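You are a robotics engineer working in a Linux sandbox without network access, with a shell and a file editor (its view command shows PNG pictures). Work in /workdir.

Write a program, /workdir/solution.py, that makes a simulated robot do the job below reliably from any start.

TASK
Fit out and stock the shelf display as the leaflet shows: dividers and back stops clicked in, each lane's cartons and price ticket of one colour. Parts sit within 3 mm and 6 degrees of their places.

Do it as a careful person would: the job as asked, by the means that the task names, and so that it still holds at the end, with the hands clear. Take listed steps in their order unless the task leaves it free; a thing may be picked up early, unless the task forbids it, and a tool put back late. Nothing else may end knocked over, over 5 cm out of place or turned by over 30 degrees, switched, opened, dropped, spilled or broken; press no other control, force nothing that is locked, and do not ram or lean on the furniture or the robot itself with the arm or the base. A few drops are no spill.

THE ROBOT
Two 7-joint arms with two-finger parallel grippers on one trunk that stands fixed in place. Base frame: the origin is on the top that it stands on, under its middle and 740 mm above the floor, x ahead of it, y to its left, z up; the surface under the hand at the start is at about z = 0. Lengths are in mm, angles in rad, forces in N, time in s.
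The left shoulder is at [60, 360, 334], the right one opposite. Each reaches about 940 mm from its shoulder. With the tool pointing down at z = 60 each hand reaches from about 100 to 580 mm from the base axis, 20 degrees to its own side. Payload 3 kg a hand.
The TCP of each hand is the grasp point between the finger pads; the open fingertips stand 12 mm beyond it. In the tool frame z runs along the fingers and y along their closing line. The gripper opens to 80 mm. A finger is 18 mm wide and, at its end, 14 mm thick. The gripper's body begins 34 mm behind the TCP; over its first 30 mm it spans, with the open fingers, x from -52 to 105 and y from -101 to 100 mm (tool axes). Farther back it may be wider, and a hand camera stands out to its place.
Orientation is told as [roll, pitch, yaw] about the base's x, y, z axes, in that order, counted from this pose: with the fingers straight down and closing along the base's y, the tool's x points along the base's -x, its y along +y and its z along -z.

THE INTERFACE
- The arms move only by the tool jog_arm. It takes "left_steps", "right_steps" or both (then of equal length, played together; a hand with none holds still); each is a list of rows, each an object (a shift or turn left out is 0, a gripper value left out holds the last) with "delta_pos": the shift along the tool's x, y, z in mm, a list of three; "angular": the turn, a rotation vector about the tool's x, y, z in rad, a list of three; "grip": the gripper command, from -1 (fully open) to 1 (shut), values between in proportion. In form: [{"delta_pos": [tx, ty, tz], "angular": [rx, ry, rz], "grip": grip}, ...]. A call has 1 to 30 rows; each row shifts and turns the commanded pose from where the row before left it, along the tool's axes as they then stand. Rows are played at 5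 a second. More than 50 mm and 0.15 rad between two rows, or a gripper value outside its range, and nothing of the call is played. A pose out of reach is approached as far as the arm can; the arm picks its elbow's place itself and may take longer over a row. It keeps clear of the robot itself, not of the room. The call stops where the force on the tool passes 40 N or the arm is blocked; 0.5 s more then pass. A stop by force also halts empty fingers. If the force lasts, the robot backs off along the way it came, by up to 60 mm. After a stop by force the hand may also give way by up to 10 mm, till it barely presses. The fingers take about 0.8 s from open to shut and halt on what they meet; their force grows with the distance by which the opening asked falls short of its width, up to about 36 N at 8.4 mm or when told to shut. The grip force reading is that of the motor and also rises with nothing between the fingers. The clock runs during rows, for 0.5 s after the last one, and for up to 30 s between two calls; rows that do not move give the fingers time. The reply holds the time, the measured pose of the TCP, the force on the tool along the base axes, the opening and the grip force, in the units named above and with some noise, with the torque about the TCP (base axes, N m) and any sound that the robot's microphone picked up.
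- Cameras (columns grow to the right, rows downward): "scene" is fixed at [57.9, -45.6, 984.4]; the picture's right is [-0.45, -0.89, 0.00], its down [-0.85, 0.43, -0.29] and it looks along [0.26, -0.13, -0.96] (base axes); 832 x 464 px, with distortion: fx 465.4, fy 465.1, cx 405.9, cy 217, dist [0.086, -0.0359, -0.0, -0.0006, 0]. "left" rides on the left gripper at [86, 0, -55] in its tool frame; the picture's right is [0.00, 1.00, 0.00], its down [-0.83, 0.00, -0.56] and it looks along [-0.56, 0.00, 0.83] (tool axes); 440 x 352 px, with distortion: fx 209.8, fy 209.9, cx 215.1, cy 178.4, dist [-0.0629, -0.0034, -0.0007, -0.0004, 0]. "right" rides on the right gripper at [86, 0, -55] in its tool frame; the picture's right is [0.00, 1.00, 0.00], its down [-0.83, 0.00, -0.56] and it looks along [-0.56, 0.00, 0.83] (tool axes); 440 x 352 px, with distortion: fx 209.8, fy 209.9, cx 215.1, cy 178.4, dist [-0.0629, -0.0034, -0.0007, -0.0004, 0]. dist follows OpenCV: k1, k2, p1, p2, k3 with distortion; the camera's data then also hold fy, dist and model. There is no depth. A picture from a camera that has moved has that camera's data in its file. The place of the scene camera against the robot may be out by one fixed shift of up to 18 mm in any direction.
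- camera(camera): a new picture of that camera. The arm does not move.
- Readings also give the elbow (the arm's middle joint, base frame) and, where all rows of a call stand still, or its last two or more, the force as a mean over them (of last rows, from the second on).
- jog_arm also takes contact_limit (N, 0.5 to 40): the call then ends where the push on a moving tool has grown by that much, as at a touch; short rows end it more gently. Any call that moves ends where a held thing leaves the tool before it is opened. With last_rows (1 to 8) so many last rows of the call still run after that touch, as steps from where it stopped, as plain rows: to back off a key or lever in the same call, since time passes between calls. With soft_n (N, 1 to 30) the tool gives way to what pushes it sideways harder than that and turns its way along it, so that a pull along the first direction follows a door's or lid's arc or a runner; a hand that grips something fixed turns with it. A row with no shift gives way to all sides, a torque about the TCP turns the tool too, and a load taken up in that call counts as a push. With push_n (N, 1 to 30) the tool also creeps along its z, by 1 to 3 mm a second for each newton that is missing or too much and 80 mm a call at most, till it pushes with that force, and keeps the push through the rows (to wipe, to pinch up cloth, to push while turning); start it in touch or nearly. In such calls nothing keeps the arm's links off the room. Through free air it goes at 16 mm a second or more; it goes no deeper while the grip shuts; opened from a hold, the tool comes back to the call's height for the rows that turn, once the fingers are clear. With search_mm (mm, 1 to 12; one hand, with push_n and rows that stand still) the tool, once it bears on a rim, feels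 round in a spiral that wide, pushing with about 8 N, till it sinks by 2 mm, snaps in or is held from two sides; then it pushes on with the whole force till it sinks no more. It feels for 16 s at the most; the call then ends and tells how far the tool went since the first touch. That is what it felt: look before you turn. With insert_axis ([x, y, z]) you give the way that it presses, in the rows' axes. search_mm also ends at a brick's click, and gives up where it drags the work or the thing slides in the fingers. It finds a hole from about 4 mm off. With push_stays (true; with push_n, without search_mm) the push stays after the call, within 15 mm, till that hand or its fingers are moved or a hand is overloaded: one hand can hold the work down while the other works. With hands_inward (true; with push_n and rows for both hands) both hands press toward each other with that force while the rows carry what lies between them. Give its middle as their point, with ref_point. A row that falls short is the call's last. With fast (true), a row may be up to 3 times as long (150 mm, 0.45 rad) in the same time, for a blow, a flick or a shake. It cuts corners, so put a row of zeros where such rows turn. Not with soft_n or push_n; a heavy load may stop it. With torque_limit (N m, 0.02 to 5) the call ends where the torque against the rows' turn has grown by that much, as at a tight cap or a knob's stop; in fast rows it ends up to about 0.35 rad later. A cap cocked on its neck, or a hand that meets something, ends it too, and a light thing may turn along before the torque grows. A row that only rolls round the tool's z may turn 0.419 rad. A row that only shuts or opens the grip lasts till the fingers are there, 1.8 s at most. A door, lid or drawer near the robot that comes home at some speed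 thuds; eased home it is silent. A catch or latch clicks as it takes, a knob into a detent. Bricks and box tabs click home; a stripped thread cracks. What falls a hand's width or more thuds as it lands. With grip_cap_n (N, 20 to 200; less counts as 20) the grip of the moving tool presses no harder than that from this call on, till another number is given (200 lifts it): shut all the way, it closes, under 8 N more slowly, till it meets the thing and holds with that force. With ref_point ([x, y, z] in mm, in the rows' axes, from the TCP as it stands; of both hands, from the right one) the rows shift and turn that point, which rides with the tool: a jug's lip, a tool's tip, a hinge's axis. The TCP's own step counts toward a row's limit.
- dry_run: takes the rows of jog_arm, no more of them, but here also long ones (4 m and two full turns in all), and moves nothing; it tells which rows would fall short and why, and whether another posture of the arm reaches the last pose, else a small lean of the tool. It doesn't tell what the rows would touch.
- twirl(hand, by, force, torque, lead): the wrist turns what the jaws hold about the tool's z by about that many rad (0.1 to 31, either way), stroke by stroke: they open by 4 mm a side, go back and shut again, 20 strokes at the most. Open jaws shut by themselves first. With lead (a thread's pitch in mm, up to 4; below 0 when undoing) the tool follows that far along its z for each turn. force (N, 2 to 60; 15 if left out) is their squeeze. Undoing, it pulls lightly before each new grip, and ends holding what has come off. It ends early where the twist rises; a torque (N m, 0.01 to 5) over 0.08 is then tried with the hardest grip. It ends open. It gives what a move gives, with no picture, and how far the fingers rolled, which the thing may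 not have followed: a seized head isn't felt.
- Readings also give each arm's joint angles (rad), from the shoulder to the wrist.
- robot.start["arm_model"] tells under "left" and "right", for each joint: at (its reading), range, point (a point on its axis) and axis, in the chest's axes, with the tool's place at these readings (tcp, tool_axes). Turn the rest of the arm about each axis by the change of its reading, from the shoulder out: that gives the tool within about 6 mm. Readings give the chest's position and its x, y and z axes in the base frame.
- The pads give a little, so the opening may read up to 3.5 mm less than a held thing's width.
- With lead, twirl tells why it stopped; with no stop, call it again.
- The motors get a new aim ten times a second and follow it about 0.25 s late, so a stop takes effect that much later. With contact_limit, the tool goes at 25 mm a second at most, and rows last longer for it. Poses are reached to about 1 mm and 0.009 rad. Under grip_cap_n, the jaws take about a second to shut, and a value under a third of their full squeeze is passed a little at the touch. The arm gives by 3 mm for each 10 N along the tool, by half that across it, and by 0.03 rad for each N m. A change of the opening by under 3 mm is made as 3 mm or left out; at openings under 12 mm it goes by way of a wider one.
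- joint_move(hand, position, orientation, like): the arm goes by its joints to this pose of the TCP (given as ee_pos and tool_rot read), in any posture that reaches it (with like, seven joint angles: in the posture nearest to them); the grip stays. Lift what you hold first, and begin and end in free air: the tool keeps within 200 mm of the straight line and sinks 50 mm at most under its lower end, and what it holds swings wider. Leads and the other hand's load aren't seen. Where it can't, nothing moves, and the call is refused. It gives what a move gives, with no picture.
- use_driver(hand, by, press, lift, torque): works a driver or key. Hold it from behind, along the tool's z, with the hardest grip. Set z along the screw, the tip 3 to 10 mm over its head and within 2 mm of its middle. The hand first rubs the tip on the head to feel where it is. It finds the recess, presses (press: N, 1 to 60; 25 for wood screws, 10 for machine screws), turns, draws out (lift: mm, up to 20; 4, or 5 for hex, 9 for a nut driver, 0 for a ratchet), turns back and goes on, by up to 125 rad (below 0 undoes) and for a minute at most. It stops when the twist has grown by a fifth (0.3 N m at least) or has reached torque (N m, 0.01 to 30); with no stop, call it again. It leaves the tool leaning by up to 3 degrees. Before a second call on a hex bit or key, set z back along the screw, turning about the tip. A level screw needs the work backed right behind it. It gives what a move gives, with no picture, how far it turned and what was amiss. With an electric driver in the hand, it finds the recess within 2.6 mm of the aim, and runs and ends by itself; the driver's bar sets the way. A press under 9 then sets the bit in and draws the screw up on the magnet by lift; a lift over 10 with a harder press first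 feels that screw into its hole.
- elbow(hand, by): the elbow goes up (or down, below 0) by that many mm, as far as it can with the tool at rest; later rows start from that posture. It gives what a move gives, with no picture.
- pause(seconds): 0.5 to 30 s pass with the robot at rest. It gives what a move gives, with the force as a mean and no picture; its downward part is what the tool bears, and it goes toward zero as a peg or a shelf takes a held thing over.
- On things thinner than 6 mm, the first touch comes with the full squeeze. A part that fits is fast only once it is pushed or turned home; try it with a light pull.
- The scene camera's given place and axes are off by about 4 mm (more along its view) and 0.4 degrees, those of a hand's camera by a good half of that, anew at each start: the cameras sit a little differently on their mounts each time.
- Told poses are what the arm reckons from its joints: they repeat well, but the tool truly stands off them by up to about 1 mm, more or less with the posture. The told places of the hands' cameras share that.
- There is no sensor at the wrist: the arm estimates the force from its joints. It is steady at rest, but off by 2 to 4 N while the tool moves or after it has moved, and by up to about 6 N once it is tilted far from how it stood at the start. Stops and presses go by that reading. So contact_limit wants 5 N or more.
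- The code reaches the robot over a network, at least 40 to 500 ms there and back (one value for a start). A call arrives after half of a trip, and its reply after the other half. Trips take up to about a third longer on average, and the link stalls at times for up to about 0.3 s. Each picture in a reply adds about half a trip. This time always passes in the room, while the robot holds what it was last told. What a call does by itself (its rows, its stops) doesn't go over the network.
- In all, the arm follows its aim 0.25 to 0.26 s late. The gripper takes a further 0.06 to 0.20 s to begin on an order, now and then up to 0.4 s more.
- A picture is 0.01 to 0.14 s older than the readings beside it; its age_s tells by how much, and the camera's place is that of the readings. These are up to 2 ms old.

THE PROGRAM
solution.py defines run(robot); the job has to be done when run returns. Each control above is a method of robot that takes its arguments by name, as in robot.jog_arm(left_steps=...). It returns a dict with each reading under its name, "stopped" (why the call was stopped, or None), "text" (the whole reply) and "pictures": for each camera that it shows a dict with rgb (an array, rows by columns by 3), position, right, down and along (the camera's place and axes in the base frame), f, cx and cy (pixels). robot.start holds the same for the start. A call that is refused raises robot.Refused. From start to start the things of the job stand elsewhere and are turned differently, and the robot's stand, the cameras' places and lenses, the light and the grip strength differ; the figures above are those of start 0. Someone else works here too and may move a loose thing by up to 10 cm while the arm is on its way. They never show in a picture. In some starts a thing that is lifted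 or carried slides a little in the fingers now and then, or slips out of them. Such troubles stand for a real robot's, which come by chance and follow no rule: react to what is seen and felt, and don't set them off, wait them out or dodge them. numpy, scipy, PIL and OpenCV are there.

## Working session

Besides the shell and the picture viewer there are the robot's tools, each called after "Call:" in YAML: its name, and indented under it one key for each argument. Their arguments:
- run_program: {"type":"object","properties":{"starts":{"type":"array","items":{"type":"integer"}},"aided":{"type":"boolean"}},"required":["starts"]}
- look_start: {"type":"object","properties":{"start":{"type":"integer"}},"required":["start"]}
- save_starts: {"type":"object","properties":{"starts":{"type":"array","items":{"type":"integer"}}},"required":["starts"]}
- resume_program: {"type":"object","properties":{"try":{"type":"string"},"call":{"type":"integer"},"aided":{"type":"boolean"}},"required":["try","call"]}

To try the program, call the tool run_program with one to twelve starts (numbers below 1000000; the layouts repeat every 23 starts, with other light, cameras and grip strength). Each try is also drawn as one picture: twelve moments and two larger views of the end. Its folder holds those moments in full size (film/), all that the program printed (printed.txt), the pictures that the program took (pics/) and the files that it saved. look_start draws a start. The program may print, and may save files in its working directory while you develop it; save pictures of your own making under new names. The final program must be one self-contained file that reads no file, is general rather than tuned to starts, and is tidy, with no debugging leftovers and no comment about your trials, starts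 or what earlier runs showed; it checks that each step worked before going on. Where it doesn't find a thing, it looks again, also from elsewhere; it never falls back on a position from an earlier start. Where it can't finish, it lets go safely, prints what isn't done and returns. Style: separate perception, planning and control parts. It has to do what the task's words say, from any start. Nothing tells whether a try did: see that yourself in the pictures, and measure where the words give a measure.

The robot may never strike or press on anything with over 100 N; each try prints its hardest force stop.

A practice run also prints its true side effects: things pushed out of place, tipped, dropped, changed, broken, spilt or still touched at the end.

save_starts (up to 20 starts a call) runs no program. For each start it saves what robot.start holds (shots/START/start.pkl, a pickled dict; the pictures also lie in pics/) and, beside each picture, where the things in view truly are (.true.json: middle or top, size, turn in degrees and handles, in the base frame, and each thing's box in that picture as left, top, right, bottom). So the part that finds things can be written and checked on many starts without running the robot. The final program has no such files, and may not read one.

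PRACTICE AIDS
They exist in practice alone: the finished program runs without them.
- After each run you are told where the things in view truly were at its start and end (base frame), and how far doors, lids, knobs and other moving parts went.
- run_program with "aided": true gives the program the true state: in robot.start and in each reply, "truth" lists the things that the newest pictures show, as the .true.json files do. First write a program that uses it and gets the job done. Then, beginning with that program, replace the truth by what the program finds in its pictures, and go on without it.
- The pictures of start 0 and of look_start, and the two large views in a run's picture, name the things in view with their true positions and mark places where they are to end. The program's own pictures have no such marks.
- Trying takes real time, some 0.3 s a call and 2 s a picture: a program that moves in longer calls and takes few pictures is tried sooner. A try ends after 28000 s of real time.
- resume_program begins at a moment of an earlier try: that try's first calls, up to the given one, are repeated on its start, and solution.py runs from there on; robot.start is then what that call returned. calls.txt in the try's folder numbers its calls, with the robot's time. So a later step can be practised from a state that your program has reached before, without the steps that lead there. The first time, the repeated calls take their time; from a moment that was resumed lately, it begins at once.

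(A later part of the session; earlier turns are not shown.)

```bash
cd /workdir; cat src/e_zwatch.py
```

```text
# =============================================================================
# PERCEPTION: keeping up with what moves
# =============================================================================

ENOUGH_EDGES = 30
FOUND = 0.3  # the least score of a part that is found anew
NEIGHBOURHOOD = 150.0
FREE_STANDING = [(STOP, "purple")] + [(CARTON, colour) for colour in LANE_COLOURS]


@dataclass
class Sighting(Fit):
    """A part's fit, how well the colours bear it out (0 for white parts), and a score from all the evidence."""
    tint: float
    score: float

    def is_above(self, match):
        return self.seen >= ENOUGH_EDGES and self.match >= match

    def is_below(self, match):
        return self.seen >= ENOUGH_EDGES and self.match < match

    def is_gone(self):
        return self.is_below(0.25) and self.tint <= 0


class Watch:
    """Keeps what is known of the workplace in step with new pictures."""

    def __init__(self, place):
        self.place = place

    def locate(self, part, views, doubt, free=False, lean=0.0):
        """Fits a part near its known pose; only a `free` fit changes its height and its tilt."""
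        kind, where, others = part.kind, part.pose @ pose(turn=rot_x(lean)), self.place.things([part])
        doubts = (doubt, doubt, 2 * doubt / kind.size[:2].max(), min(doubt, 4.0), *[min(doubt / 35, 0.12)] * 2)
        count = 6 if free else 3
        for _ in range(4 if free else 1):
            found = fit(part.edges, kind.boxes, where, views, doubts[:count], ALL_MOVES[:count], others)
            where, is_steady = found.pose, not differ(kind, where, found.pose, 1.0, 0.03)
            if is_steady:
                break
        where = right_way_up(views, part, where, others)
        tint = 0.0 if part.colour == "white" else agreement(views, kind, part.colour, where, others)
        trust = 0.64 if part.colour == "white" else ramp(tint, 0, 0.5)
        return Sighting(where, found.match, found.seen, tint, trust * found.match * found.seen / (found.seen + 60))

    def review(self, part, views, doubt=1.5):
        """A sighting of a part as it is thought to rest, unless it is seen much better in some other way."""
        near = self.locate(part, views, doubt)
        leans = (0.0, -0.2, 0.2) if part.kind in (FENCE, TICKET) and is_upright(part.pose) else (0.0,)
        far = [self.locate(part, views, 2.5 if lean else 5.0, True, lean) for lean in leans]
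        far = [one for one in far if one.is_above(near.match + 0.15) and self.place.could_rest(part, one.pose)]
        return max(far, key=lambda one: one.match, default=near)

    def locate_board(self, board, views, doubt):
        """A board's pose as these pictures give it, its height included; None if they show that it is not there."""
        place, where, fixed = self.place, self.place.boards[board], self.place.fixtures(board)
        if board is not BASE and not fixed:
            return where
        model, others = place.model(board), place.things([board] + fixed)
        near, far = (fit(*model, where, views, (by, by, by / 120, 0.8), LEVEL_MOVES, others) for by in (1.5, doubt))
        found = far if far.match > 1.15 * near.match else near
        if found.seen < 2 * ENOUGH_EDGES:
            return where
        if found.match < 0.3:
            return None
        place.move(board, found.pose)
        return found.pose

    def _find_board(self, board, views):
        """Looks all over for a board that someone has moved; a holder is known by the coloured parts in its clips."""
        place, before = self.place, self.place.boards[board]
        if board is BASE:
            return find_base(views)
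        guesses = [where @ like @ inverse(part.pose) @ before for part in place.fixtures(board) if part.colour != "white"
                   for _, where in find_loose(views, part.kind, part.colour, part.kind.rests[:1], place.holder_height, Boxes())
                   for like in part.kind.likenesses]
        return find_holder(place.model(board), [guess for guess in guesses
                                                if np.all(np.array(apart(before, guess)) < (150, 1.5))], views)

    def locate_held(self, part, held, view, lead):
        """A part's pose in the tool's frame. It counts as having slid down if that matches better by `lead`."""
        (x, y, z), tcp, where = view.tool[:3, :3].T, view.tool[:3, 3], view.tool @ held
        others = self.place.things()

        def fitted(guess, direction, shift, turn):
            moves = np.array([[*direction, 0, 0, 0], [0, 0, 0, *y], [*np.cross(y, direction), 0, 0, 0], [*y, 0, 0, 0],
                              [0, 0, 0, *x], [0, 0, 0, *z]])
            doubts = (shift, turn, 0.9, 0.8, 0.012, 0.012)
            return fit(part.edges, part.kind.boxes, guess, [view], doubts, moves, others, tcp)

        still = fitted(where, unit(np.cross(y, apply(where, part.kind.middle) - view.eye)), 1.5, 0.02)
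        if still.seen < ENOUGH_EDGES:
            return held
        down = unit(y * y[2] - Z)
        slid = [fitted(shifted(where, by * down), down, 4.0, 0.15) for by in (3, 10, 17)]
        slid = [one for one in slid if one.match > still.match + lead
                and one.seen >= max(ENOUGH_EDGES, still.seen * still.match / one.match)
                and part.kind.boxes.at(one.pose).distance(apply(view.tool, PAD_POINTS)).min() < 0]
        return inverse(view.tool) @ max(slid, key=lambda one: one.match, default=still).pose

    def locate_offered(self, part, where, view, giving):
        """The pose of a part that the other hand holds out."""
        return fit(part.edges, part.kind.boxes, where, [view], (3, 3, 0.03, 3, 0.03, 0.03), ALL_MOVES, giving).pose

    def surprises(self, view, point):
        """Spots near a point where a picture misses a free-standing part, or shows one where none is known."""
        place = self.place
        spots = [part.middle() for part in place.parts if (part.kind, part.colour) in FREE_STANDING and not part.seat
                 and is_near(part.middle(), point) and self.locate(part, [view], 4.0).is_gone()]
        known = Boxes.joined(part.boxes() for part in place.parts).grown(6.0)
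        rest = view.without(known)
        known += (LEAFLET_BOXES.at(place.leaflet) + BASE_BULK.at(place.base) + FOOT_ROOM).grown(15.0)
        for _, colour in FREE_STANDING:
            patches = cv2.morphologyEx((rest.votes(colour) > 0.8).astype(np.uint8), cv2.MORPH_OPEN, np.ones((7, 7)))
            _, _, stats, centres = cv2.connectedComponentsWithStats(patches)
            for area, centre in zip(stats[1:, cv2.CC_STAT_AREA], centres[1:]):
                spot = view.at_height(centre, 30.0)
                size = area * (np.linalg.norm(spot - view.eye) / view.focal[0]) ** 2
                if (size > 700 and is_near(spot, point) and place.is_open_ground(spot)
                        and not known.blocks(view.eye, spot[None])[0]):
                    spots.append(spot)
        return spots

    def update(self, views, point):
        """Goes by pictures from several sides of a point: finds the boards and the parts there anew."""
        place = self.place
        for board, before in list(place.boards.items()):
            if self.locate_board(board, views, 8.0) is None and (where := self._find_board(board, views)) is not None:
                place.move(board, where)
                place.homes[board] = place.boards[board] @ inverse(before) @ place.homes[board]
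        sightings = {part: self.review(part, views, 6.0 if part.is_loose() else 1.5)
                     for part in place.parts if is_near(part.middle(), point, 90.0)}
        for part, found in sightings.items():
            if found.is_above(0.45):
                self._accept(part, found.pose)
        doubtful = {part: found for part, found in sightings.items() if found.is_gone() or found.is_below(due_match(part))}
        unseen = [part for part in place.parts if (part.kind, part.colour) in FREE_STANDING and not part.seat
                  and not (part in sightings and sightings[part].seen >= ENOUGH_EDGES)]
        for part in self._search(views, doubtful, unseen):
            if part in doubtful and doubtful[part].is_gone() and doubtful[part].is_below(0.15):
                place.lose(part)

    def _accept(self, part, where):
        """Notes a part where it is seen; a carton that stands well within an open seat counts as seated."""
        place = self.place
        if part.seat and not has_strayed(part.kind, part.pose, where, part.kind.clicks):
            return
        settled = place.settled(part.kind, where)
        place.note(part, where if differ(part.kind, where, settled, 1.8, 0.06) else settled)
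        for seat in place.open_seats(SEATS):
            home = place.base @ seat.pose
            if part.kind is CARTON and part in place.candidates(seat) and not differ(CARTON, home, where, 1.8, 0.06):
                place.note(part, home, seat)

    def _search(self, views, doubtful, unseen):
        """Looks for lost, doubtful and unseen parts wherever no other is known; returns those that were not found."""
        place, sought = self.place, self.place.lost + list(doubtful) + unseen
        for kind, colour in sorted({(part.kind, part.colour) for part in sought}, key=lambda one: (-one[0].size.sum(), one[1])):
            owners = [part for part in sought if (part.kind, part.colour) == (kind, colour)]
            may_have_fallen = any(part not in unseen for part in owners)
            for score, where in Watch(place.without(doubtful))._strangers(views, kind, colour, may_have_fallen)[:len(owners)]:
                part = min(owners, key=lambda one: misplacement(kind, one.pose, where)[0] + 500 * (one in unseen))
                if score > max(1.3 * doubtful[part].score if part in doubtful else 0.0, FOUND + 0.1 * (part in unseen)):
                    owners.remove(part)
                    sought.remove(part)
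                    self._accept(part, where)
        return sought

    def _strangers(self, views, kind, colour, may_have_fallen):
        """Scores and poses of the parts of a kind that the pictures show besides the known ones, the surest first."""
        place = self.place
        alike = Boxes.joined(part.boxes() for part in place.parts if part.colour == colour).grown(2.0)
        masked = [view.without(alike + LEAFLET_TILES.at(place.leaflet) if colour == "white" else alike) for view in views]
        flat = [where for _, where in find_loose(masked, kind, colour, kind.rests, place.floor_at, place.things())[:4]]
        found = [self.review(Part(kind, colour, where), views) for where in flat + place.sockets(kind) * may_have_fallen]
        for spot in likely_spots(masked, colour, place.is_open_ground(MAP_POINTS)) if may_have_fallen else ():
            found += [self.locate(Part(kind, colour, where), views, 4.0, free=True)
                      for where in tumbled_poses(masked, kind, colour, spot, place.solid())]
        stranger = Part(kind, colour, None)
        return separate([(one.score, one.pose) for one in found
                         if place.could_rest(stranger, one.pose) and place.is_open_ground(apply(one.pose, kind.middle))], kind)


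def right_way_up(views, part, where, others):
    """A block's outline leaves open which end is its top: the upper one, unless its print tells otherwise."""
    kind = part.kind
    if len(kind.likenesses) == 1:
        return where
    lead = print_lead(views, kind, part.colour, where, others) if kind.heading and abs(where[2, 2]) < 0.9 else where[2, 2]
    return where @ kind.upside_down if lead < -0.02 else where


def due_match(part):
    """How well a part should match to be trusted where it is; white parts and stops show poorly in their sockets."""
    if part.is_loose():
        return 0.45
    return 0.0 if part.colour == "white" or part.kind is STOP else 0.3 if part.seat else 0.45


def is_near(spot, point, more=0.0):
    return np.linalg.norm((spot - point)[:2]) < NEIGHBOURHOOD + more


def has_strayed(kind, home, where, is_rough=False):
    """Whether a part that is seen at this pose has left its place; one that stands straight in its socket is right."""
    return differ(kind, home, where, 4.2 if kind.rim or is_rough else 2.7, 0.14 if is_rough else 0.095)


def differ(kind, a, b, distance, angle):
    """Whether two poses of a part lie farther apart than this."""
    return bool(np.any(np.array(misplacement(kind, a, b)) > (distance, angle)))
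```

```bash
cd /workdir; cat src/k_handler.py src/l_job.py
```

```text
# =============================================================================
# CONTROL: taking, passing on and leaving parts
# =============================================================================

TOUCH, HARDEST_PUSH = 8.0, 30.0  # N
GENTLE_GRIP, FULL_GRIP = 20, 200
OVERSHOOT = 2.0  # of a finger that opens from a hold
LONGEST_SLIDE = 24.0  # by which a part may sit higher in the fingers than it seems to


class Handler:
    """Handles the parts, looking before each step and checking after it."""

    def __init__(self, arms, watch):
        self.arms, self.watch, self.rig, self.place = arms, watch, arms.rig, arms.place
        self.way_down = {}
        self.alarms = 0

    def perform(self, carry):
        (self.drag if carry.slide else self.carry if carry.take.grasp.width else self.rake)(carry)

    def carry(self, carry):
        part, take = carry.source.part, carry.take
        self._grip(carry.source, take, functools.partial(self._locate, part))
        held = inverse(self.rig.tool(take.hand)) @ part.pose
        if self.rig.opening(take.hand) < take.grasp.width + 2.5:
            held = squared(held, take.grasp)
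        self.arms.take_hold(Hold(part, take.hand, held, take.grasp, carry.target))
        self.place.parts.remove(part)
        part.moves += 1
        self._lift()
        if carry.handover:
            self._pass_on(carry.handover, carry.leave)
        self.leave(carry.target, carry.leave)

    def drag(self, carry):
        """Slides a board over the bench."""
        def locate(views, doubt):
            return self._locate_board(board, views[-1], doubt) @ carry.source.on_board

        hand, board = carry.take.hand, carry.source.board
        self._grip(carry.source, carry.take, locate)
        grip = inverse(carry.slide[0]) @ self.rig.aim[hand]
        self.rig.jog(hand, *[where @ grip for where in carry.slide[1:]], step=3)
        self.rig.jog(hand, self.rig.corrected(hand, carry.slide[-1] @ grip), step=2)
        self.rig.jog(hand, rest=3, soft_n=3)
        self.place.move(board, self.rig.tool(hand) @ inverse(grip))
        self.rig.set_fingers(hand, carry.leave.opening)
        self.way_down[hand] = carry.leave.tools
        self.withdraw()
        self._locate_board(board, self.arms.look(hand), 8.0)

    def rake(self, carry):
        """Draws a part over the bench with the shut fingers bearing on it."""
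        part, hand, tools = carry.source.part, carry.take.hand, carry.take.tools
        shift = carry.target.where[:3, 3] - carry.source.where[:3, 3]
        part.moves += 1
        self._arrive(carry.take)
        tools = moved_along(tools, self._locate(part, [self.arms.look(hand)], 5.0) @ carry.take.grasp.tool)
        self.rig.set_fingers(hand, 0)
        self._come_down(hand, tools[:-1] + [shifted(tools[-1], 6 * Z)], carry.source)
        self.rig.press(hand, TOUCH)
        bearing = self.rig.aim[hand]
        self.rig.press(hand, TOUCH, shifted(bearing, shift))
        self.way_down[hand] = moved_along(carry.leave.tools, self.rig.aim[hand])
        part.pose = shifted(part.pose, (self.rig.aim[hand] - bearing)[:3, 3] * (1, 1, 0))
        self.withdraw()
        self.watch.update(self.arms.look_round(part.middle(), 260, (0.0, 2.1, -2.1)), part.middle())

    def leave(self, station, access):
        """Puts the held part down, or into its socket or clip."""
        hold, hand = self.arms.hold, access.hand
        hold.tries += 1
        self._arrive(access)
        where = self._look_to_leave(station, 6.0)
        if np.any(np.array(apart(where @ inverse(hold.pose), access.tools[-1])) > (3.0, 0.04)):
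            raise Setback(f"the {hold.part.name} needs another way down")
        tools = moved_along(access.tools, where @ inverse(hold.pose))
        upper, lower = cut_at_hover(tools, hand_boxes(hold.grasp.span) + hold.boxes(), self.place.things(), 6.5)
        self._come_down(hand, upper, station)
        where = self._look_to_leave(station, 2.5)
        tools = moved_along(upper[-1:] + lower, where @ inverse(hold.pose))
        if not self._insert(tools, station):
            self._check_reach(hand, station)
            hold.misses += 1
            hold.part.mishaps[hand, hold.grasp] += 1
            raise Setback(f"the {hold.part.name} did not go home")
        opening = max(access.opening, self.rig.opening(hand) + 3.3)
        if hold.part.kind is CARTON:
            self._rise_clear(hand, opening)
        self.rig.set_fingers(hand, opening)
        self.arms.hold = None
        self.place.note(hold.part, shifted(where, (station.where[2, 3] - where[2, 3]) * Z), station.seat)
        self.withdraw(upper[-1][2, 3])
        self._check_left(hold.part, self.arms.look(hand))
        self.withdraw()
        self.alarms = 0

    def let_go(self):
        """Lowers the held part till it touches something, and lets go of it."""
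        hold, start = self.arms.hold, self.rig.aim[self.arms.hold.hand]
        self.way_down[hold.hand] = [start]
        self.rig.jog(hold.hand, shifted(start, -self.arms.load().corners()[..., 2].min() * Z), step=5, contact_limit=TOUCH)
        self.rig.set_fingers(hold.hand, hold.grasp.span + 2 * TAKING_PLAY)
        self.arms.drop_hold("had to be let go")

    def withdraw(self, height=np.inf):
        """Takes each hand back up the way it came, at first straight up; it stays below `height` if that is given."""
        for hand, tools in list(self.way_down.items()):
            here = self.rig.aim[hand]
            above = [tool for tool in tools[::-1] if here[2, 3] + 2 < tool[2, 3] <= height + 0.1]
            if above:
                first = shifted(here, min(above[0][2, 3] - here[2, 3], 25) * Z)
                self.rig.jog(hand, first, step=5, contact_limit=25)
                self.rig.jog(hand, *above)
            if height == np.inf:
                del self.way_down[hand]

    def _arrive(self, access):
        hand = access.hand
        self.arms.park(other_hand(hand))
        effort = np.linalg.norm((access.joints - self.rig.joints(hand)) * JOINT_SWEEP, axis=1) / 4000
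        self.arms.go(hand, access.joints[np.argmin(access.costs + effort)])

    def _check_reach(self, hand, station):
        if self.rig.is_cramped:
            self.place.out_of_reach.append((hand, station.where[:3, 3]))
            raise Setback(f"the {hand} arm is too cramped to get down with the {station.part.name}")

    def _rise_clear(self, hand, opening):
        """The fingers overshoot as they open, so between two cartons they first rise just clear of their tops."""
        cartons = Boxes.joined(part.boxes() for part in self.place.parts if part.kind is CARTON)
        fingers = finger_boxes(opening + 2 * OVERSHOOT)
        tools = [shifted(self.rig.aim[hand], rise * Z) for rise in range(13)]
        clear = next((tool for tool in tools if fingers.at(tool).gap(cartons) > 2.4), tools[0])
        if clear is not tools[0]:
            self.rig.jog(hand, clear, step=3)

    def _come_down(self, hand, tools, station):
        self.way_down[hand] = tools
        if not self.rig.jog(hand, *tools[1:], step=5, contact_limit=1.5 * TOUCH):
            self._check_reach(hand, station)
            raise Setback(f"the {hand} hand was stopped on its way down", self.rig.tool(hand)[:3, 3])

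    def _lower(self, hand, tools):
        """Follows the poses in short stages that make up for the arm's lag; tells whether nothing was touched."""
        return all(self.rig.jog(hand, self.rig.corrected(hand, tool), step=4, contact_limit=TOUCH)
                   for tool in spaced(tools, 14))

    def _locate(self, part, views, doubt):
        """A part's pose by all these pictures, if the newest still shows it there."""
        if self.watch.locate(part, views[-1:], doubt).is_below(0.28):
            raise Setback(f"the {part.name} is not seen where it was", part.middle())
        part.pose = self.watch.locate(part, views, doubt).pose
        return part.pose

    def _locate_board(self, board, view, doubt):
        where = self.watch.locate_board(board, [view], doubt)
        if where is None:
            raise Setback(f"the {board.name} is not seen where it was", self.place.boards[board][:3, 3])
        return where

    def _check_surroundings(self, view, where):
        """Asks for a new look if something near the work has moved, but not over and over for the same step."""
        spots = self.watch.surprises(view, where[:3, 3]) if self.alarms < 2 else []
        if spots:
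            self.alarms += 1
            raise Setback("something has moved", spots[0])

    def _grip(self, station, access, locate):
        """Goes down to a thing, locating it on the way, and shuts the fingers on it."""
        def look_for_goal(doubt, leeway):
            views.append(self.arms.look(hand))
            tool = locate(views, doubt) @ access.grasp.tool
            self._check_surroundings(views[-1], station.where)
            if np.any(np.array(apart(tool, access.tools[-1])) > leeway):
                raise Setback(f"the {part.name} needs another grasp")
            return tool

        hand, part, views = access.hand, station.part, []
        self.rig.set_fingers(hand, access.opening, grip_cap_n=GENTLE_GRIP if part.kind in (CARTON, TICKET) else FULL_GRIP)
        part.mishaps[hand, access.grasp] += 1
        self._arrive(access)
        goal = look_for_goal(5.0, (4.0, 0.08))
        upper, lower = cut_at_hover(moved_along(access.tools, goal), hand_boxes(access.opening), self.place.things(), 8.5)
        self._come_down(hand, upper, station)
        goal = look_for_goal(3.0, (6.0, 0.12))
        self._lower(hand, moved_along(upper[-1:] + lower, goal))
        reached = apart(self.rig.tool(hand), goal)[0] < 3.5
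        if reached:
            self.rig.set_fingers(hand, 0)
        else:
            self._check_reach(hand, station)
        if not (reached and self.arms.is_gripping(hand, access.grasp)):
            self.rig.set_fingers(hand, access.opening)
            raise Setback(f"the fingers missed the {part.name}", part.middle())
        part.mishaps[hand, access.grasp] -= 1

    def _lift(self):
        hold = self.arms.hold
        free = self.rig.jog(hold.hand, shifted(self.rig.aim[hold.hand], 12 * Z), step=3, contact_limit=2 * TOUCH)
        self.arms.check_hold()
        if not free:
            self.rig.set_fingers(hold.hand, hold.grasp.span + 2 * TAKING_PLAY)
            self.arms.hold = None
            self.place.note(hold.part, hold.part.pose)
            hold.part.mishaps[hold.hand, hold.grasp] += 1
            raise Setback(f"the {hold.part.name} does not come free", hold.part.middle())
        self.withdraw()
        self.arms.check_hold()

    def _pass_on(self, handover, access):
        hold, grasp = self.arms.hold, access.grasp
        giver, taker = hold.hand, access.hand
        self.arms.go(giver, handover.giver)
        self.arms.check_hold()
        hold.pose = self.watch.locate_held(hold.part, hold.pose, self.rig.look(giver), 0.18)
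        if handover_room(hold.true_grasp(), grasp) < 3:
            raise Setback(f"the {hold.part.name} cannot be passed on as it is held")
        self.rig.set_fingers(taker, grasp.width + 14, grip_cap_n=GENTLE_GRIP)
        self.arms.go(taker, handover.taker)
        stand_off = self.rig.aim[taker]
        where = self.rig.tool(giver) @ hold.pose
        for back in (STAND_OFF, 28):
            self.rig.jog(taker, backed(where @ grasp.tool, back), step=4, contact_limit=TOUCH)
            giving = hand_boxes(hold.grasp.width).at(self.rig.tool(giver))
            where = self.watch.locate_offered(hold.part, where, self.rig.look(taker), giving)
        reached = self._lower(taker, [backed(where @ grasp.tool, back) for back in (28, 0)])
        if reached:
            self.rig.set_fingers(taker, 0, grip_cap_n=GENTLE_GRIP if hold.part.kind in (CARTON, TICKET) else FULL_GRIP)
        if not (reached and self.arms.is_gripping(taker, grasp)):
            self.rig.set_fingers(taker, grasp.width + 14)
            self.rig.jog(taker, stand_off, step=5)
            hold.part.mishaps[giver, hold.grasp] += 1
            raise Setback(f"the {taker} hand missed the {hold.part.name}")
        self.rig.set_fingers(giver, hold.grasp.width + 14)
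        held = squared(inverse(self.rig.tool(taker)) @ where, grasp)
        self.arms.take_hold(Hold(hold.part, taker, held, grasp, hold.target))
        self.rig.jog(giver, backed(self.rig.aim[giver], STAND_OFF), step=5, contact_limit=2 * TOUCH)
        self.arms.check_hold()

    def _look_to_leave(self, station, doubt):
        """Where a picture shows the held part's place; how the part is held is measured anew."""
        hold = self.arms.hold
        self.arms.check_hold()
        view = self.rig.look(hold.hand)
        hold.pose = self.watch.locate_held(hold.part, hold.pose, view, 0.08 if hold.misses else 0.18)
        view = view.without(self.arms.load().grown(1.0))
        where = self._locate_board(station.board, view, doubt) @ station.on_board if station.board else station.where
        self._check_surroundings(view, where)
        return where

    def _insert(self, tools, station):
        """Lowers the held part along the tool poses till it bears, and presses it home; tells whether it got there."""
        hold, goal, rim, snaps = self.arms.hold, tools[-1], station.rim, self.rig.snaps
        hand, clicks = hold.hand, bool(station.seat) and hold.part.kind.clicks

        def height():
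            return self.rig.tool(hand)[2, 3] - goal[2, 3]

        def is_down():
            return abs(height()) < (1.5 if hold.has_slid() else max(rim - 2.5, 4.2))

        def has_clicked():
            return self.rig.snaps > snaps

        over = [shifted(goal, (rim + lift) * Z) for lift in (4.5, 1.5)]
        if self._lower(hand, [tool for tool in tools if tool[2, 3] > over[0][2, 3]] + over):
            self.rig.jog(hand, self.rig.corrected(hand, shifted(goal, -LONGEST_SLIDE * Z)), step=2, contact_limit=TOUCH)
        is_in = is_down()
        for force in (10, 18, 28, HARDEST_PUSH, HARDEST_PUSH) if clicks else (8, 10) if rim else ():
            if height() > rim + 8 or (has_clicked() if clicks else is_in and height() < 1.3):
                break
            feeling = {"search_mm": 3} if not is_in else {"soft_n": 3} if force == HARDEST_PUSH else {}
            is_in |= self.rig.press(hand, force, **feeling) or is_down()
            if is_in and (feeling and not has_clicked() or not clicks):  # feeling round leaves a part leaning
                straight = between(shifted(goal, height() * Z), self.rig.tool(hand), 0.25)
                self.rig.jog(hand, straight, step=2, contact_limit=TOUCH)
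        self.arms.check_hold()
        if clicks:
            return has_clicked() or is_in and self._holds_fast(hand)
        return is_in and (height() < 2.5 or hold.misses > 0) if rim else height() < 3.5

    def _holds_fast(self, hand):
        """Tries a part that has been pressed in with a light pull, which may also make it click."""
        snaps, start = self.rig.snaps, self.rig.aim[hand]
        if self.rig.jog(hand, shifted(start, 6 * Z), step=1, contact_limit=0.75 * TOUCH) and self.rig.snaps == snaps:
            return False
        self.rig.jog(hand, start, step=2, contact_limit=2 * TOUCH)
        return True

    def _check_left(self, part, view):
        """Makes sure that a part has stayed where it was put."""
        found = self.watch.review(part, [view])
        if found.is_below(0.22) or found.is_above(0.4) and has_strayed(part.kind, part.pose, found.pose, True):
            raise Setback(f"the {part.name} is not seen to stand as it was put", part.middle())


def squared(held, grasp):
    """A part's pose in the tool's frame once the pads have turned it square and centred it."""
    k = np.abs(held[1, :3]).argmax()
    sine = np.cross(held[:3, k] * np.sign(held[1, k]), Y)
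    held = pose(turn=rot_of(unit(sine) * np.arcsin(np.linalg.norm(sine)))) @ held
    return shifted(held, -apply(held, grasp.tool[:3, 3])[1] * Y)


def moved_along(tools, goal):
    """The tool poses, all shifted and turned on the spot as the last one is to reach the goal."""
    shift, turn = goal[:3, 3] - tools[-1][:3, 3], goal[:3, :3] @ tools[-1][:3, :3].T
    return [pose(tool[:3, 3] + shift, turn @ tool[:3, :3]) for tool in tools]


def cut_at_hover(tools, body, things, room):
    """A way down in two parts, cut where the body first comes within `room` of the things."""
    for k, ends in enumerate(zip(tools, tools[1:]), 1):
        chain = spaced(ends, 3)
        for hover, tool in zip(chain, chain[1:]):
            if body.at(tool).gap(things) < room:
                return tools[:k] + [hover], tools[k:]
    return tools, tools[-1:]


# =============================================================================
# THE JOB
# =============================================================================

MOST_SETBACKS = 10  # for each of the leaflet's steps
MOST_DRAGS = 6
SWEEPS = np.linspace((950, 1080), (190, 310), 4).T  # where the cameras go, counted from the wall on the right


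class Job:
    def __init__(self, robot):
        self.rig, self.place = Rig(robot), Workplace()
        self.arms, self.watch = Arms(self.rig, self.place), Watch(self.place)
        self.handler = Handler(self.arms, self.watch)
        self.drags = 0
        self.headings = itertools.cycle(np.add.outer((0.0, 0.7, -0.7), (0.0, 2.1, -2.1)))

    def run(self):
        self.survey()
        if self.place.missing():
            print(f"Nothing is done, as this was not found: {', '.join(self.place.missing())}.")
        else:
            self.assemble()

    def survey(self):
        """Finds the kit, from more places if need be, and calibrates the cameras on it."""
        rig, place = self.rig, self.place
        views = [rig.view(hand, rig.robot.start["pictures"][hand]) for hand in HANDS]
        self._calibrate(views, {view.hand: rough_mount(view, rig.told_mount[view.hand]) for view in views}, [])
        place.note_walls(views)
        for hand in HANDS:
            self.arms.rise(hand, TALLEST + 50)
        for columns in SWEEPS:
            views += self.arms.sweep(place.right + columns)
            place.note_walls(views)
            place.read_survey(views)
            if place.marks():
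                self._calibrate(views, rig.mount, place.marks())
                place.read_survey(views)
            if not place.missing() and not place.lost:
                break

    def _calibrate(self, views, mounts, marks):
        self.rig.mount = calibrate(views, mounts, marks, self.place.things() if marks else Boxes())
        for view in views:
            view.mount_at(self.rig.mount[view.hand])

    def assemble(self):
        """Goes through the leaflet's steps, and once more through those that could not be done."""
        for _ in range(2):
            self.take_steps()
        if self.arms.hold:
            self.attempt(self.handler.let_go)
        for hand in HANDS:
            self.attempt(self.arms.park, hand)
        for seat in self.place.open_seats(SEATS):
            print(f"Not done: the {seat.kind.name} at {seat.pose[:2, 3]} on the base.")

    def take_steps(self):
        """Takes the earliest step that is not done, and looks whether what stands loose in the display is still right."""
        place, chances = self.place, [3] * len(STEPS)
        while due := [k for k, step in enumerate(STEPS) if chances[k] and place.open_seats(step)]:
            step = STEPS[due[0]]
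            self.fill(step)
            chances[due[0]] = 0 if place.open_seats(step) else chances[due[0]] - 1
            if not step[0].kind.clicks:
                self.attempt(self.look_again, place.base[:3, 3])

    def fill(self, step):
        """Fills the seats of one step."""
        place, setbacks, may_drag, may_search = self.place, 0, True, True
        for _ in range(6 * len(step) + MOST_SETBACKS):
            seats = place.open_seats(step)
            if self.arms.hold:
                way = way_to_leave(place, self.arms.hold) if self.arms.hold.tries < 10 else None
                done = self.attempt(self.handler.leave, *way) if way else self.attempt(self.handler.let_go)
            elif not seats or setbacks >= MOST_SETBACKS:
                return
            else:
                early = early_drag(place) if may_drag and self.drags < MOST_DRAGS else None
                carry = early or next_carry(place, seats) or freeing_drag(place, seats) or rescue(place, seats)
                if carry:
                    done = self.attempt(self.handler.perform, carry)
                elif may_search:
                    done = self.attempt(self.search, seats)
                else:
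                    return
                self.drags += bool(early)
                may_drag, may_search = bool(early) or not done, bool(carry)
            setbacks += not done

    def attempt(self, action, *arguments):
        """Tries an action; after a setback the hands draw back and the cameras look again."""
        try:
            action(*arguments)
            return True
        except Setback as setback:
            print(setback)
            point = setback.point
        for _ in range(3):
            try:
                self.arms.check_hold()
                self.handler.withdraw()
                if point is not None:
                    self.look_again(point)
                break
            except Setback as setback:
                print(setback)
                point = point if setback.point is None else setback.point
        return False

    def look_again(self, point):
        """Looks at a spot from three sides, new ones each time, and over the whole bench if a part is missing there."""
        views = self.arms.look_round(point, 290, next(self.headings))
        self.watch.update(views, point)
        if self.place.lost:
            self.watch.update(views + self.arms.sweep(self.place.right + SWEEPS[0]), point)

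    def search(self, seats):
        """With no way to go on, looks from nearer and from other sides at the parts needed, and on the boards."""
        place = self.place
        needed = dict.fromkeys(place.lost + [part for seat in seats for part in place.candidates(seat)])
        points = [part.middle() for part in needed] + [where[:3, 3] for where in place.boards.values()]
        for k, point in enumerate(points):
            if place.lost or k < len(needed):
                self.watch.update(self.arms.look_round(point, 230, (1.05, np.pi, -1.05)), point)


def run(robot):
    Job(robot).run()
```

```bash
cd /workdir; cat src/g_grasps.py src/g_tasks.py
```

```text
# =============================================================================
# PLANNING: grasps, and how a hand gets to a part or to its place
# =============================================================================

HEADROOM = 32.0  # how far a travelling hand or load stays above the parts
TAKING_PLAY = 2.5  # the least room between an open finger and a part that is to be taken
OUT_OF_REACH_COST = 20.0
TIP_ROOM = 0.7  # between the fingertips and what a flat part lies on
NUDGE = 1.2  # how far an opening finger may push a part in the next lane
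# Ways up from a grasp: the heading from the line away from the shoulder, the length along it, and the tool's outward lean.
SLANTS = [(0, 0, 0), (0, 70, 0), (0, 60, -0.35), (0, 70, 0.35), (0, 100, -0.6), (0, 130, 0.6), (np.pi, 70, 0),
          *[(turn, length, lean) for length, lean in ((70, 0), (70, -0.4), (140, 0)) for turn in (1.3, -1.3)]]


@dataclass(eq=False)
class Grasp:
    """The tool's pose in a part's frame, the part's width there, and its `span` if it stands askew between the pads.

    Only a firm grasp puts a part into its seat."""
    tool: np.ndarray
    width: float
    span: float
    cost: float
    firm: bool


def pinches(kind, axis, width, tips, leans, cost=0.0, toward=-Z, skew=0.0, firm=True):
    """Grasps with the fingertips at these points, leaning about their closing line by some degrees from a direction.

    Those that leave the pads too little to hold, or bring the palm against the part, are left out."""
    found = []
    for tip, lean, closing in itertools.product(tips, np.radians(leans), (axis, -axis)):
        along = rot_of(lean * axis) @ toward
        axes = np.column_stack([np.cross(closing, along), closing, along])
        tool = pose(np.array(tip) - FINGER_REACH * along, axes)
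        pads = [apply(tool, PAD_POINTS + side * (width / 2 - 0.5) * Y) for side in (-1, 1)]
        held = min((kind.boxes.distance(pad).min(1) < 0).sum() for pad in pads)
        if held >= 15 and PALM.at(tool).gap(kind.boxes) > 2:
            tool = pose(turn=rot_z(skew)) @ tool
            span = 2 * np.abs(kind.boxes.at(inverse(tool)).corners()[..., 1]).max() if skew else width
            found.append(Grasp(tool, width, span, cost + abs(lean) + 25 / held, firm))
    return found


def both_ways(*values):
    return sorted({side * value for value in values for side in (-1, 1)}, key=abs)


def flat_pinches(kind, axis, width, spot, normal):
    """Grasps of a flat part's edges, for when it lies on either face."""
    depth = kind.size @ normal / 2 - TIP_ROOM
    return [grasp for side in (-1, 1) for grasp in
            pinches(kind, axis, width, [spot - side * depth * normal], [0], toward=-side * normal, firm=False)]


def divider_grasps(kind):
    leans = both_ways(0, 15, 30, 40)
    return (pinches(kind, X, 7, [(0, 9, 31)], leans) + pinches(kind, X, 7, [(0, 28, 33), (0, -14, 27)], leans, 0.6)
            + pinches(kind, X, 7, [(0, 58, 34), (0, -45, 20)], both_ways(0, 10, 25), 1.0, firm=False)
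            + flat_pinches(kind, Z, 50, np.array([0, 55, 25]), X))


def stop_grasps(kind):
    return (pinches(kind, Y, 4, [(0, -15, 42)], both_ways(0, 15, 30, 45))
            + pinches(kind, Y, 4, [(x, -15, 46) for x in (-9, 0, 9)], both_ways(0, 15, 30), 0.8)
            + pinches(kind, X, 36, [(0, y, 50) for y in (-20, -15, -10)], both_ways(0, 20), 1.0, firm=False)
            + pinches(kind, X, 36, [(0, y, 3) for y in (-4, 4, 9)], both_ways(0, 15, 30), toward=-Y, firm=False)
            + pinches(kind, X, 36, [(0, -9.3, 7.7)], [45], 1.0, toward=-Y, firm=False)
            + pinches(kind, X, 36, [(0, -2, 9)], (50, 30, 10, -10, -30), toward=Y, firm=False)
            + pinches(kind, Z, 6, [(x, 5, 3) for x in (-12.5, 12.5)], both_ways(0, 15, 30, 45), 0.8, toward=-Y, firm=False)
            + [grasp for side in (-1, 1) for axis, width, y, z in ((Z, 6, 7, 3), (Y, 4, -15, 48)) for grasp in
               pinches(kind, axis, width, [(6 * side, y, z)], both_ways(0, 15), toward=-side * X, firm=False)])


def fence_grasps(kind):
    leans = both_ways(0, 8, 15, 30, 45)
    return (pinches(kind, Y, 3, [(0, 0, 21), (0, 0, 27)], leans)
            + pinches(kind, Y, 3, [(x, 0, 25) for x in (-13, 13)], leans, 0.6)
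            + pinches(kind, X, 44, [(0, 0, 24)], leans)
            + pinches(kind, X, 44, [(0, y, 30) for y in (-5, 0, 5)], leans, 0.4)
            + flat_pinches(kind, X, 44, np.array([0, 0, 10]), Y))


def carton_grasps(kind):
    leans = both_ways(0, 8, 15, 30, 45, 60)
    return (pinches(kind, X, 50, [(0, 0, 54)], leans) + pinches(kind, X, 50, [(0, 0, 61)], leans, 0.2)
            + pinches(kind, X, 50, [(0, 0, 67)], leans, 0.6) + pinches(kind, X, 50, [(0, 0, 72.7)], leans, 1.0)
            + pinches(kind, X, 50, [(0, y, z) for y, z in ((-8, 68), (8, 68), (-9, 75), (9, 75))], leans, 1.2)
            + pinches(kind, Y, 34, [(0, 0, 62)], leans, 0.2) + pinches(kind, Y, 34, [(0, 0, 69)], leans, 0.8)
            + pinches(kind, Y, 34, [(x, 0, 64) for x in (-15, 15)], leans, 0.7))


def ticket_grasps(kind):
    leans = both_ways(0, 4, 8, 14, 22, 30, 40, 50, 58)
    return (pinches(kind, X, 48, [(0, 0, 16), (0, 0, 22)], leans)
            + pinches(kind, X, 48, [(0, y, z) for y in (-4, 4) for z in (17, 22)], leans, 0.5)
            + pinches(kind, Y, 3, [(0, 0, 16)], both_ways(0, 15, 30))
            + flat_pinches(kind, X, 48, np.array([0, 0, 6]), Y))


def clip_grasps(kind):
    return pinches(kind, Y, 10, [(0, 0, 1.5)], [0]) + pinches(kind, X, 26, [(0, 0, 1.5)], [0], 0.3)


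GRASPS = {DIVIDER: divider_grasps(DIVIDER), STOP: stop_grasps(STOP), FENCE: fence_grasps(FENCE),
          CARTON: carton_grasps(CARTON), TICKET: ticket_grasps(TICKET),
          HEADER: pinches(HEADER, Y, 4, [(0, 0, 106)], both_ways(0, 15, 30)),
          **{kind: pinches(kind, Y, kind.size[1], [(0, 0, max(1.5, kind.size[2] - 14))], [0]) for kind, _ in BASE.handles},
          **{kind: clip_grasps(kind) for kind, _ in TRAY.handles}}


def rough_grasps(part):
    """Grasps that go by how a part happens to lie; they serve to get it out of a tight spot."""
    kind, down, found = part.kind, -part.pose[2, :3], []
    points = np.vstack([kind.skin[0], *kind.boxes.corners()]) - kind.middle
    for axis, width in zip(np.eye(3), kind.size):
        if width < FULL_OPENING - 10 and abs(axis @ down) < 0.85:
            toward = unit(down - (axis @ down) * axis)
            across = np.cross(axis, toward)
            bottom, reach = (points @ toward).max(), (points @ across).max()
            for share in both_ways(0, 0.4, 0.8):
                top = (points @ toward)[np.abs(points @ across - share * reach) < 9].min(initial=bottom)
                depths = {min(top + depth, bottom - floor - TIP_ROOM) for depth in (6, 11, 17, 26) for floor in (0, BOARD)}
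                tips = [kind.middle + depth * toward + share * reach * across for depth in depths]
                found += pinches(kind, axis, width, tips, both_ways(0, 20, 40, 55), 1 + abs(share), toward, firm=False)
    return found + (skew_grasps(kind) if kind is CARTON and is_upright(part.pose) else [])


@functools.cache
def skew_grasps(kind):
    """Grasps of a standing block that turn it square between the pads, or hold it by two opposite corners."""
    skews = [(X, 50, both_ways(0.17, 0.35)), (Y, 34, both_ways(0.17, 0.35, 0.52, 0.7, np.arctan2(50, 34)))]
    return [grasp for axis, width, turns in skews for skew in turns for lean in both_ways(15, 30, 45, 60)
            for depth in (0, 8) for grasp in
            pinches(kind, axis, width, [z * Z + depth * np.sign(lean) * np.cross(Z, axis) for z in (50, 58)], [lean],
                    2.5 + abs(skew), skew=skew, firm=False)]


def touches(part):
    """Grasps of no width, in which the shut fingers bear on a part's body: on its middle, or toward one of its ends."""
    body, found = part.boxes(), []
    halves = (body.axes[0] * body.half[0]).T
    top, length = halves[np.abs(body.axes[0][2]).argmax()], halves[body.half[0].argmax()]
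    for share, yaw, lean in itertools.product(both_ways(0, 0.7), np.arange(12) * np.pi / 6, both_ways(0, 0.3, 0.6, 0.9)):
        spot = body.middle[0] + np.sign(top[2]) * top + share * length
        tool = pose(spot, rot_z(yaw) @ rot_y(lean) @ TOOL_DOWN) @ pose((9 * np.sign(lean), 0, -FINGER_REACH))
        if hand_boxes(0).at(shifted(tool, 6 * Z)).gap(body) > 0.5:
            found.append(Grasp(inverse(part.pose) @ tool, 0, 0, abs(lean) + 2 * abs(share), False))
    return found


@dataclass
class Access:
    """How a hand gets down to a grasp: tool poses from over the `height` on, and postures for the first of them."""
    hand: str
    grasp: Grasp
    opening: float
    height: float
    tools: list
    joints: np.ndarray
    costs: np.ndarray

    @property
    def cost(self):
        return self.costs[0]


class Station:
    """A pose at which a part can be taken or left, with what stands round it.

    `rim` is the height of the socket or clip there, and `cost` that of the part's further way."""

    def __init__(self, place, part, where, cost=0.0, seat=None, rim=0.0):
        self.part, self.where, self.cost, self.seat, self.rim = part, where, cost, seat, rim
        self.board = place.board_under(apply(where, part.kind.middle))
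        self.on_board = inverse(place.boards[self.board]) @ where if self.board else None
        self.room = place.room()
        self.fine = self.room + place.things([part]) + FOOT_ROOM
        beside = [other for other in place.parts if other.seat and other.kind is part.kind and not part.kind.clicks]
        self.snug = (self.room + place.things([part] + beside) + FOOT_ROOM
                     + Boxes.joined(other.boxes() for other in beside).grown(-NUDGE * X))
        self.coarse = self.room + place.things([part], fine=False)
        self.spaces = {hand: Space(hand, self.coarse, PARKED) for hand in HANDS}
        self.failures = Counter(hand for hand, spot in place.out_of_reach if np.linalg.norm(spot - where[:3, 3]) < 20)
        self.finger_room = functools.cache(self._finger_room)
        self.postures = functools.cache(self._postures)
        self.access = functools.cache(self._access)

    def _finger_room(self, grasp):
        """The widest useful opening that fits there, and what the tightness costs."""
        tool = self.where @ grasp.tool
        palm_room = PALM.at(tool).gap(self.fine) if tool[2, 2] < -0.45 else 0
        if palm_room > 2:
            tool = tool if grasp.firm else shifted(tool, Z)
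            for play, room in ((7, 1.5), (5, 1.5), (3.5, 1.5), (TAKING_PLAY, 1), (1.6, 0), (1.2, 0)):
                opening = min(grasp.span + 2 * play, FULL_OPENING)
                nudges = play < 1.5
                if finger_boxes(opening).at(tool).gap(self.snug if nudges else self.fine) > room:
                    return opening, 1.0 / play + nudges + 1.5 * np.exp(-palm_room / 4)
        return 0.0, np.inf

    def _postures(self, hand, grasp):
        return self.spaces[hand].rated_postures([self.where @ grasp.tool], near_work=True)

    def least_cost(self, hand, grasp, taking):
        """A cost that the access with this hand and grasp will not fall below."""
        opening, tightness = self.finger_room(grasp) if grasp.firm or not self.seat else (0.0, np.inf)
        if opening < grasp.span + 2 * TAKING_PLAY * taking:
            return np.inf
        return tightness + self.postures(hand, grasp)[1].min(initial=np.inf) + OUT_OF_REACH_COST * self.failures[hand]

    def _ways_up(self, hand, grasp, opening):
        """Chains of tool poses: straight up, or else slanting off, as near the arm's own foot or at full stretch."""
        tool = self.where @ grasp.tool
        body = hand_boxes(opening) + self.part.kind.boxes.at(inverse(grasp.tool))
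        outward = unit((tool[:3, 3] - SHOULDER[hand]) * (1, 1, 0))
        for (turn, length, lean), height in itertools.product(SLANTS, (TALLEST_PART, TALLEST_LOOSE)):
            top = moved(tool, np.concatenate([length * rot_z(turn) @ outward, lean * np.cross(Z, outward)]))
            top = shifted(top, (height + HEADROOM - body.at(top).corners()[..., 2].min()) * Z)
            lows = [[shifted(tool, low * Z)] for low in (35, 55, 85) if low < top[2, 3] - tool[2, 3]]
            detour = 0.003 * length + abs(lean) + 0.8 * (height < TALLEST_PART)
            yield height, [[tool, *low, top] for low in (lows if length else [[]])], detour

    def _is_free(self, tools, grasp, opening):
        load = self.part.kind.boxes.at(inverse(grasp.tool))
        for tool in spaced(tools, 15)[1:]:
            aside = np.linalg.norm(tool[:2, 3] - tools[0][:2, 3]) > 1
            if (PALM.at(tool).gap(self.fine) < 2 + 3 * aside
                    or finger_boxes(opening).at(tool).gap(self.snug) < 4 * aside
                    or load.at(tool).gap(self.coarse if aside else self.room) < 1 + 5 * aside):
                return False
        return hand_boxes(opening).at(tools[-1]).gap(self.fine) > 15

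    def _access(self, hand, grasp):
        opening, tightness = self.finger_room(grasp)
        start, least = self.postures(hand, grasp)
        found, extra = [], tightness + OUT_OF_REACH_COST * self.failures[hand]
        for height, chains, detour in self._ways_up(hand, grasp, opening):
            for tools in chains:
                joints, costs = self.spaces[hand].rated_postures(spaced(tools, 50), near_work=True, start=start[:30:2])
                if not len(joints):
                    break
                if self._is_free(tools, grasp, opening):
                    found.append(Access(hand, grasp, opening, height, tools[::-1], joints, costs + extra + detour))
                    break
            if found and (found[-1].cost < least[0] + extra + 1.2 or len(found) > 2):
                break
        return min(found, key=lambda access: access.cost, default=None)


# =============================================================================
# PLANNING: what to do next
# =============================================================================

SHORT_DRAG, WIDEST_TURN = 43.0, 0.35  # a board stays well within 5 cm and 30 degrees of how it stood, if it can
WORTH_A_DRAG = 15.0
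MOST_MOVES = 8  # of one part, before it is no longer moved just to get it into the open
FRICTION_LEVER = 0.71  # the mean lever of a plate's friction on the bench, as a share of half its diagonal
# The room that the palm needs round the base and round a ticket, and that which the base's cartons take from it.
ROOM_ROUND_BASE = Boxes.spanning((-202, 202, -25, 45, 84, 150), (-170, 170, -120, 120, 84, 150))
ROOM_ROUND_TICKET = Boxes.spanning((-103, 103, -25, 25, 0, 150))
STOCK = Boxes.spanning((-91, 91, -57, 15, 0, 150))


def next_carry(place, seats):
    """The next carry toward filling the seats: for the first seat that can be served, with the handiest part.

    What has fallen onto the base is taken off it first."""
    for part in place.riders(BASE):
        if not is_upright(part.pose) and (carry := carry_away(place, part)):
            return carry
    for seat in seats:
        best = None
        for part in place.candidates(seat):
            best = route(place, part, seat, best.cost if best else np.inf) or best
        if best:
            return best
    for seat in seats:
        for part in place.candidates(seat):
            points = [part.middle(), apply(place.base @ seat.pose, part.kind.middle)]
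            if carry := clearing_carry(place, part, points, functools.partial(route, seat=seat)):
                return carry
    return None


def way_to_leave(place, hold):
    """A station and an access for a part as it is now held: its target if possible, else anywhere safe."""
    part, target, grasp = hold.part, hold.target, hold.true_grasp()

    def planned():
        where = place.boards[target.board] @ target.on_board if target.board else target.where
        return [Station(place, part, where @ like, 0.0, target.seat, target.rim) for like in part.kind.likenesses
                if hold.tries < 4 and is_vacant(place, part, where)]

    def laid_down():
        poses = [pose(turn=rot_z(yaw) @ TOOL_DOWN) @ hold.pose for yaw in np.arange(8) * np.pi / 4]
        return [Station(place, part, shifted(where, (*spot, -part.kind.boxes.at(where).corners()[..., 2].min())))
                for spot in bench_spots(place, part, 3) for where in poses]

    def trial(station):
        _, (access,) = yield from accesses(station.cost, [(station, hold.hand, grasp, False)])
        yield station, access

    for stations in (planned, lambda: resting_stations(place, part) if hold.tries < 7 else [], laid_down):
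        found = cheapest(map(trial, stations()), OUT_OF_REACH_COST)
        if found:
            return found
    return None


def carry_away(place, part, points=()):
    """A carry that puts a part down in the open as it is, well away from these points."""
    source, spots = Station(place, part, part.pose), bench_stations(place, part, part.pose, 4, points)
    return (best_carry(place, source, spots, 8.0) or best_carry(place, source, spots, more=rough_grasps(part))
            if part.moves < MOST_MOVES else None)


def rescue(place, seats):
    """A carry that gets a needed part out of a spot from which it has no way to its seat."""
    needed = (part for seat in seats for part in place.candidates(seat)
              if any(best_access(end, False) for end in seat_stations(place, part, seat)))
    for part in dict.fromkeys(needed):
        for plan in (functools.partial(carry_away, points=[part.middle()]), raking):
            if carry := plan(place, part) or clearing_carry(place, part, [part.middle()], plan):
                return carry
    return None


def raking(place, part):
    """A carry that draws a lying part along, with the fingertips on its top, to where it can be gripped."""
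    def room_on_the_way(body, end):
        return Boxes.joined(body.at(shifted(where, Z)) for where in spaced([part.pose, end], 10)).gap(around)

    def trial(end, hand, touch):
        yield touch.cost + end.cost + 2 * USUAL_COST
        yield touch.cost + end.cost + USUAL_COST + float(source.least_cost(hand, touch, True))
        if room_on_the_way(hand_boxes(0).at(touch.tool), end.where) > 2.5:
            yield from direct_trial(source, end, hand, touch, False)

    source, around, ends = Station(place, part, part.pose), place.room()[1:] + place.things([part]) + FOOT_ROOM, []
    room = min(room_on_the_way(part.kind.boxes, part.pose), 3.0) - 2.0
    more = rough_grasps(replace(part, pose=place.settled(part.kind, part.pose)))
    for heading in np.arange(16) * np.pi / 8 if part.moves < MOST_MOVES and not is_upright(part.pose) else ():
        for length in (30, 60, 90, 130):
            end = shifted(part.pose, length * rot_z(heading) @ X)
            if room_on_the_way(part.kind.boxes, end) < room or apply(end, part.kind.middle)[0] < BENCH_FRONT + 70:
                break
            if access := best_access(Station(place, part, place.settled(part.kind, end)), True, 7.0, more):
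                ends.append(Station(place, part, end, float(access.cost) + length / 100))
    return cheapest(itertools.starmap(trial, itertools.product(ends, HANDS, touches(part))))


def clearing_carry(place, part, points, plan):
    """A carry that takes a loose part away from these points, so that a plan for another part can be found."""
    def distance(other):
        return min(np.linalg.norm(other.middle() - point) for point in points)

    near = sorted((other for other in place.parts if other is not part and other.is_loose() and distance(other) < 190),
                  key=distance)
    if near and plan(place.without(near), part):
        culprits = (other for other in near if plan(place.without([other]), part))
        for other in itertools.chain(culprits, near):
            if carry := carry_away(place, other, points):
                return carry
    return None


def crampedness(place, board, where):
    """By how many mm the work on a board at this pose would lack room: at an arm's foot, or for the hand's palm."""
    def near_foot(spot, needed):
        return max(needed - min(np.linalg.norm(spot[:2, 3] - SHOULDER[hand][:2]) for hand in HANDS), 0)

    def hemmed_in(room, around):
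        return 2 * max(8 - room.gap(around), 0)

    if board is BASE:
        seats = [near_foot(where @ seat.pose, 230 if seat.pose[1, 3] < -30 else 205) for seat in place.open_seats(SEATS)]
        around = LEAFLET_BOXES.at(place.leaflet) + TRUNK
        return np.linalg.norm(seats) + hemmed_in(ROOM_ROUND_BASE.at(where), around)
    spots = [where @ inverse(place.boards[board]) @ part.pose for part in place.fixtures(board) if part.kind is TICKET]
    return np.linalg.norm([near_foot(spot, 180) + hemmed_in(ROOM_ROUND_TICKET.at(spot), STOCK.at(place.base))
                           for spot in spots])


def drawback(place, board, where):
    """What speaks against a pose of a board: lack of room, and how far it is from where it stood."""
    distance, angle = apart(place.homes[board], where)
    if distance > board.leeway or angle > WIDEST_TURN:
        return np.inf
    return crampedness(place, board, where) + 20 * angle + 0.5 * max(distance - SHORT_DRAG, 0)


def dragged(board, where, point, shift, steps=10):
    """The poses that a board slides through when one of its points is drawn along a straight line."""
    poses, radius = [where], FRICTION_LEVER * np.linalg.norm(board.plate.half[0, :2])
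    for _ in range(steps):
        lever = poses[-1][:3, :3] @ (point - board.plate.middle[0]) * (1, 1, 0)
        turn = np.cross(lever, shift / steps) / (radius ** 2 + lever @ lever)
        poses.append(moved(poses[-1], np.concatenate([shift / steps, turn]), apply(poses[-1], point)))
    return poses


def drag_options(place, board, limit):
    """Ways to slide a board that leave it less cramped, the best first: a grip, the poses, and the parts in the way."""
    start, riders = place.boards[board], place.riders(board)
    loose = [part for part in place.parts if not place.board_under(part.middle())]
    around = place.room()[1:] + place.things([board] + riders + loose)
    room = min(board.plate.at(start).gap(around), 6.0) - 0.5
    grips = [Station(place, Part(kind, kind.colours[0], start @ spot), start @ spot) for kind, spot in board.handles]
    options = []
    for grip in (grip for grip in grips if best_access(grip, True, 7.0)):
        for heading, length in itertools.product(np.arange(24) * np.pi / 12, range(13, int(board.leeway) + 20, 7)):
            poses = dragged(board, start, grip.on_board[:3, 3], length * rot_z(heading) @ X)
            cost = drawback(place, board, poses[-1]) + 0.1 * length
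            swept = Boxes.joined(board.plate.at(where) for where in poses[2::2])
            if cost < limit and swept.gap(around) > room:
                blockers = [part for part in loose if swept.gap(part.boxes()) < 8]
                options.append((cost + WORTH_A_DRAG * len(blockers), grip, poses, blockers))
    return [option[1:] for option in sorted(options, key=lambda option: option[0]) if option[0] < limit]


def boxes_in_a_ticket(place, board):
    """Whether a ticket on this board will be hard to take once the cartons stand on the base."""
    later = place.without([part for part in place.parts if part.kind is not TICKET])
    later.parts += [Part(CARTON, seat.colour(place.lanes), place.base @ seat.pose, seat) for seat in SEATS if seat.kind is CARTON]
    return any(part.kind is TICKET and not best_access(Station(later, part, part.pose), True, 5.0)
               for part in place.fixtures(board))


def drags(place, board, gain):
    """Carries that slide a board so as to gain this much, or that first clear its way, each with its outcome."""
    for grip, poses, blockers in drag_options(place, board, drawback(place, board, place.boards[board]) - gain)[:40]:
        after = place.without(blockers).after_move(board, poses[-1])
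        carry = best_carry(place, grip, [Station(after, grip.part, poses[-1] @ grip.on_board)], 12.0)
        if carry and not blockers:
            yield replace(carry, slide=poses), after
        elif carry and (carry := carry_away(place, blockers[0], apply(poses[-1], board.plate.corners()[0]))):
            yield carry, after


def early_drag(place):
    """A carry toward getting a cramped board into the open while it can still be gripped; None if none is called for."""
    cramped = (board for board, where in place.boards.items() if crampedness(place, board, where) > WORTH_A_DRAG
               and (board is BASE or boxes_in_a_ticket(place, board)))
    return next((carry for board in cramped for carry, _ in drags(place, board, WORTH_A_DRAG)), None)


def freeing_drag(place, seats):
    """A carry toward sliding a board to where one of the seats can be served."""
    cramped = (board for board, where in place.boards.items() if crampedness(place, board, where) > 0)
    return next((carry for board in cramped for carry, after in itertools.islice(drags(place, board, -WORTH_A_DRAG), 5)
                 if any(route(after, part, seat) for seat in seats for part in after.candidates(seat))), None)
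```

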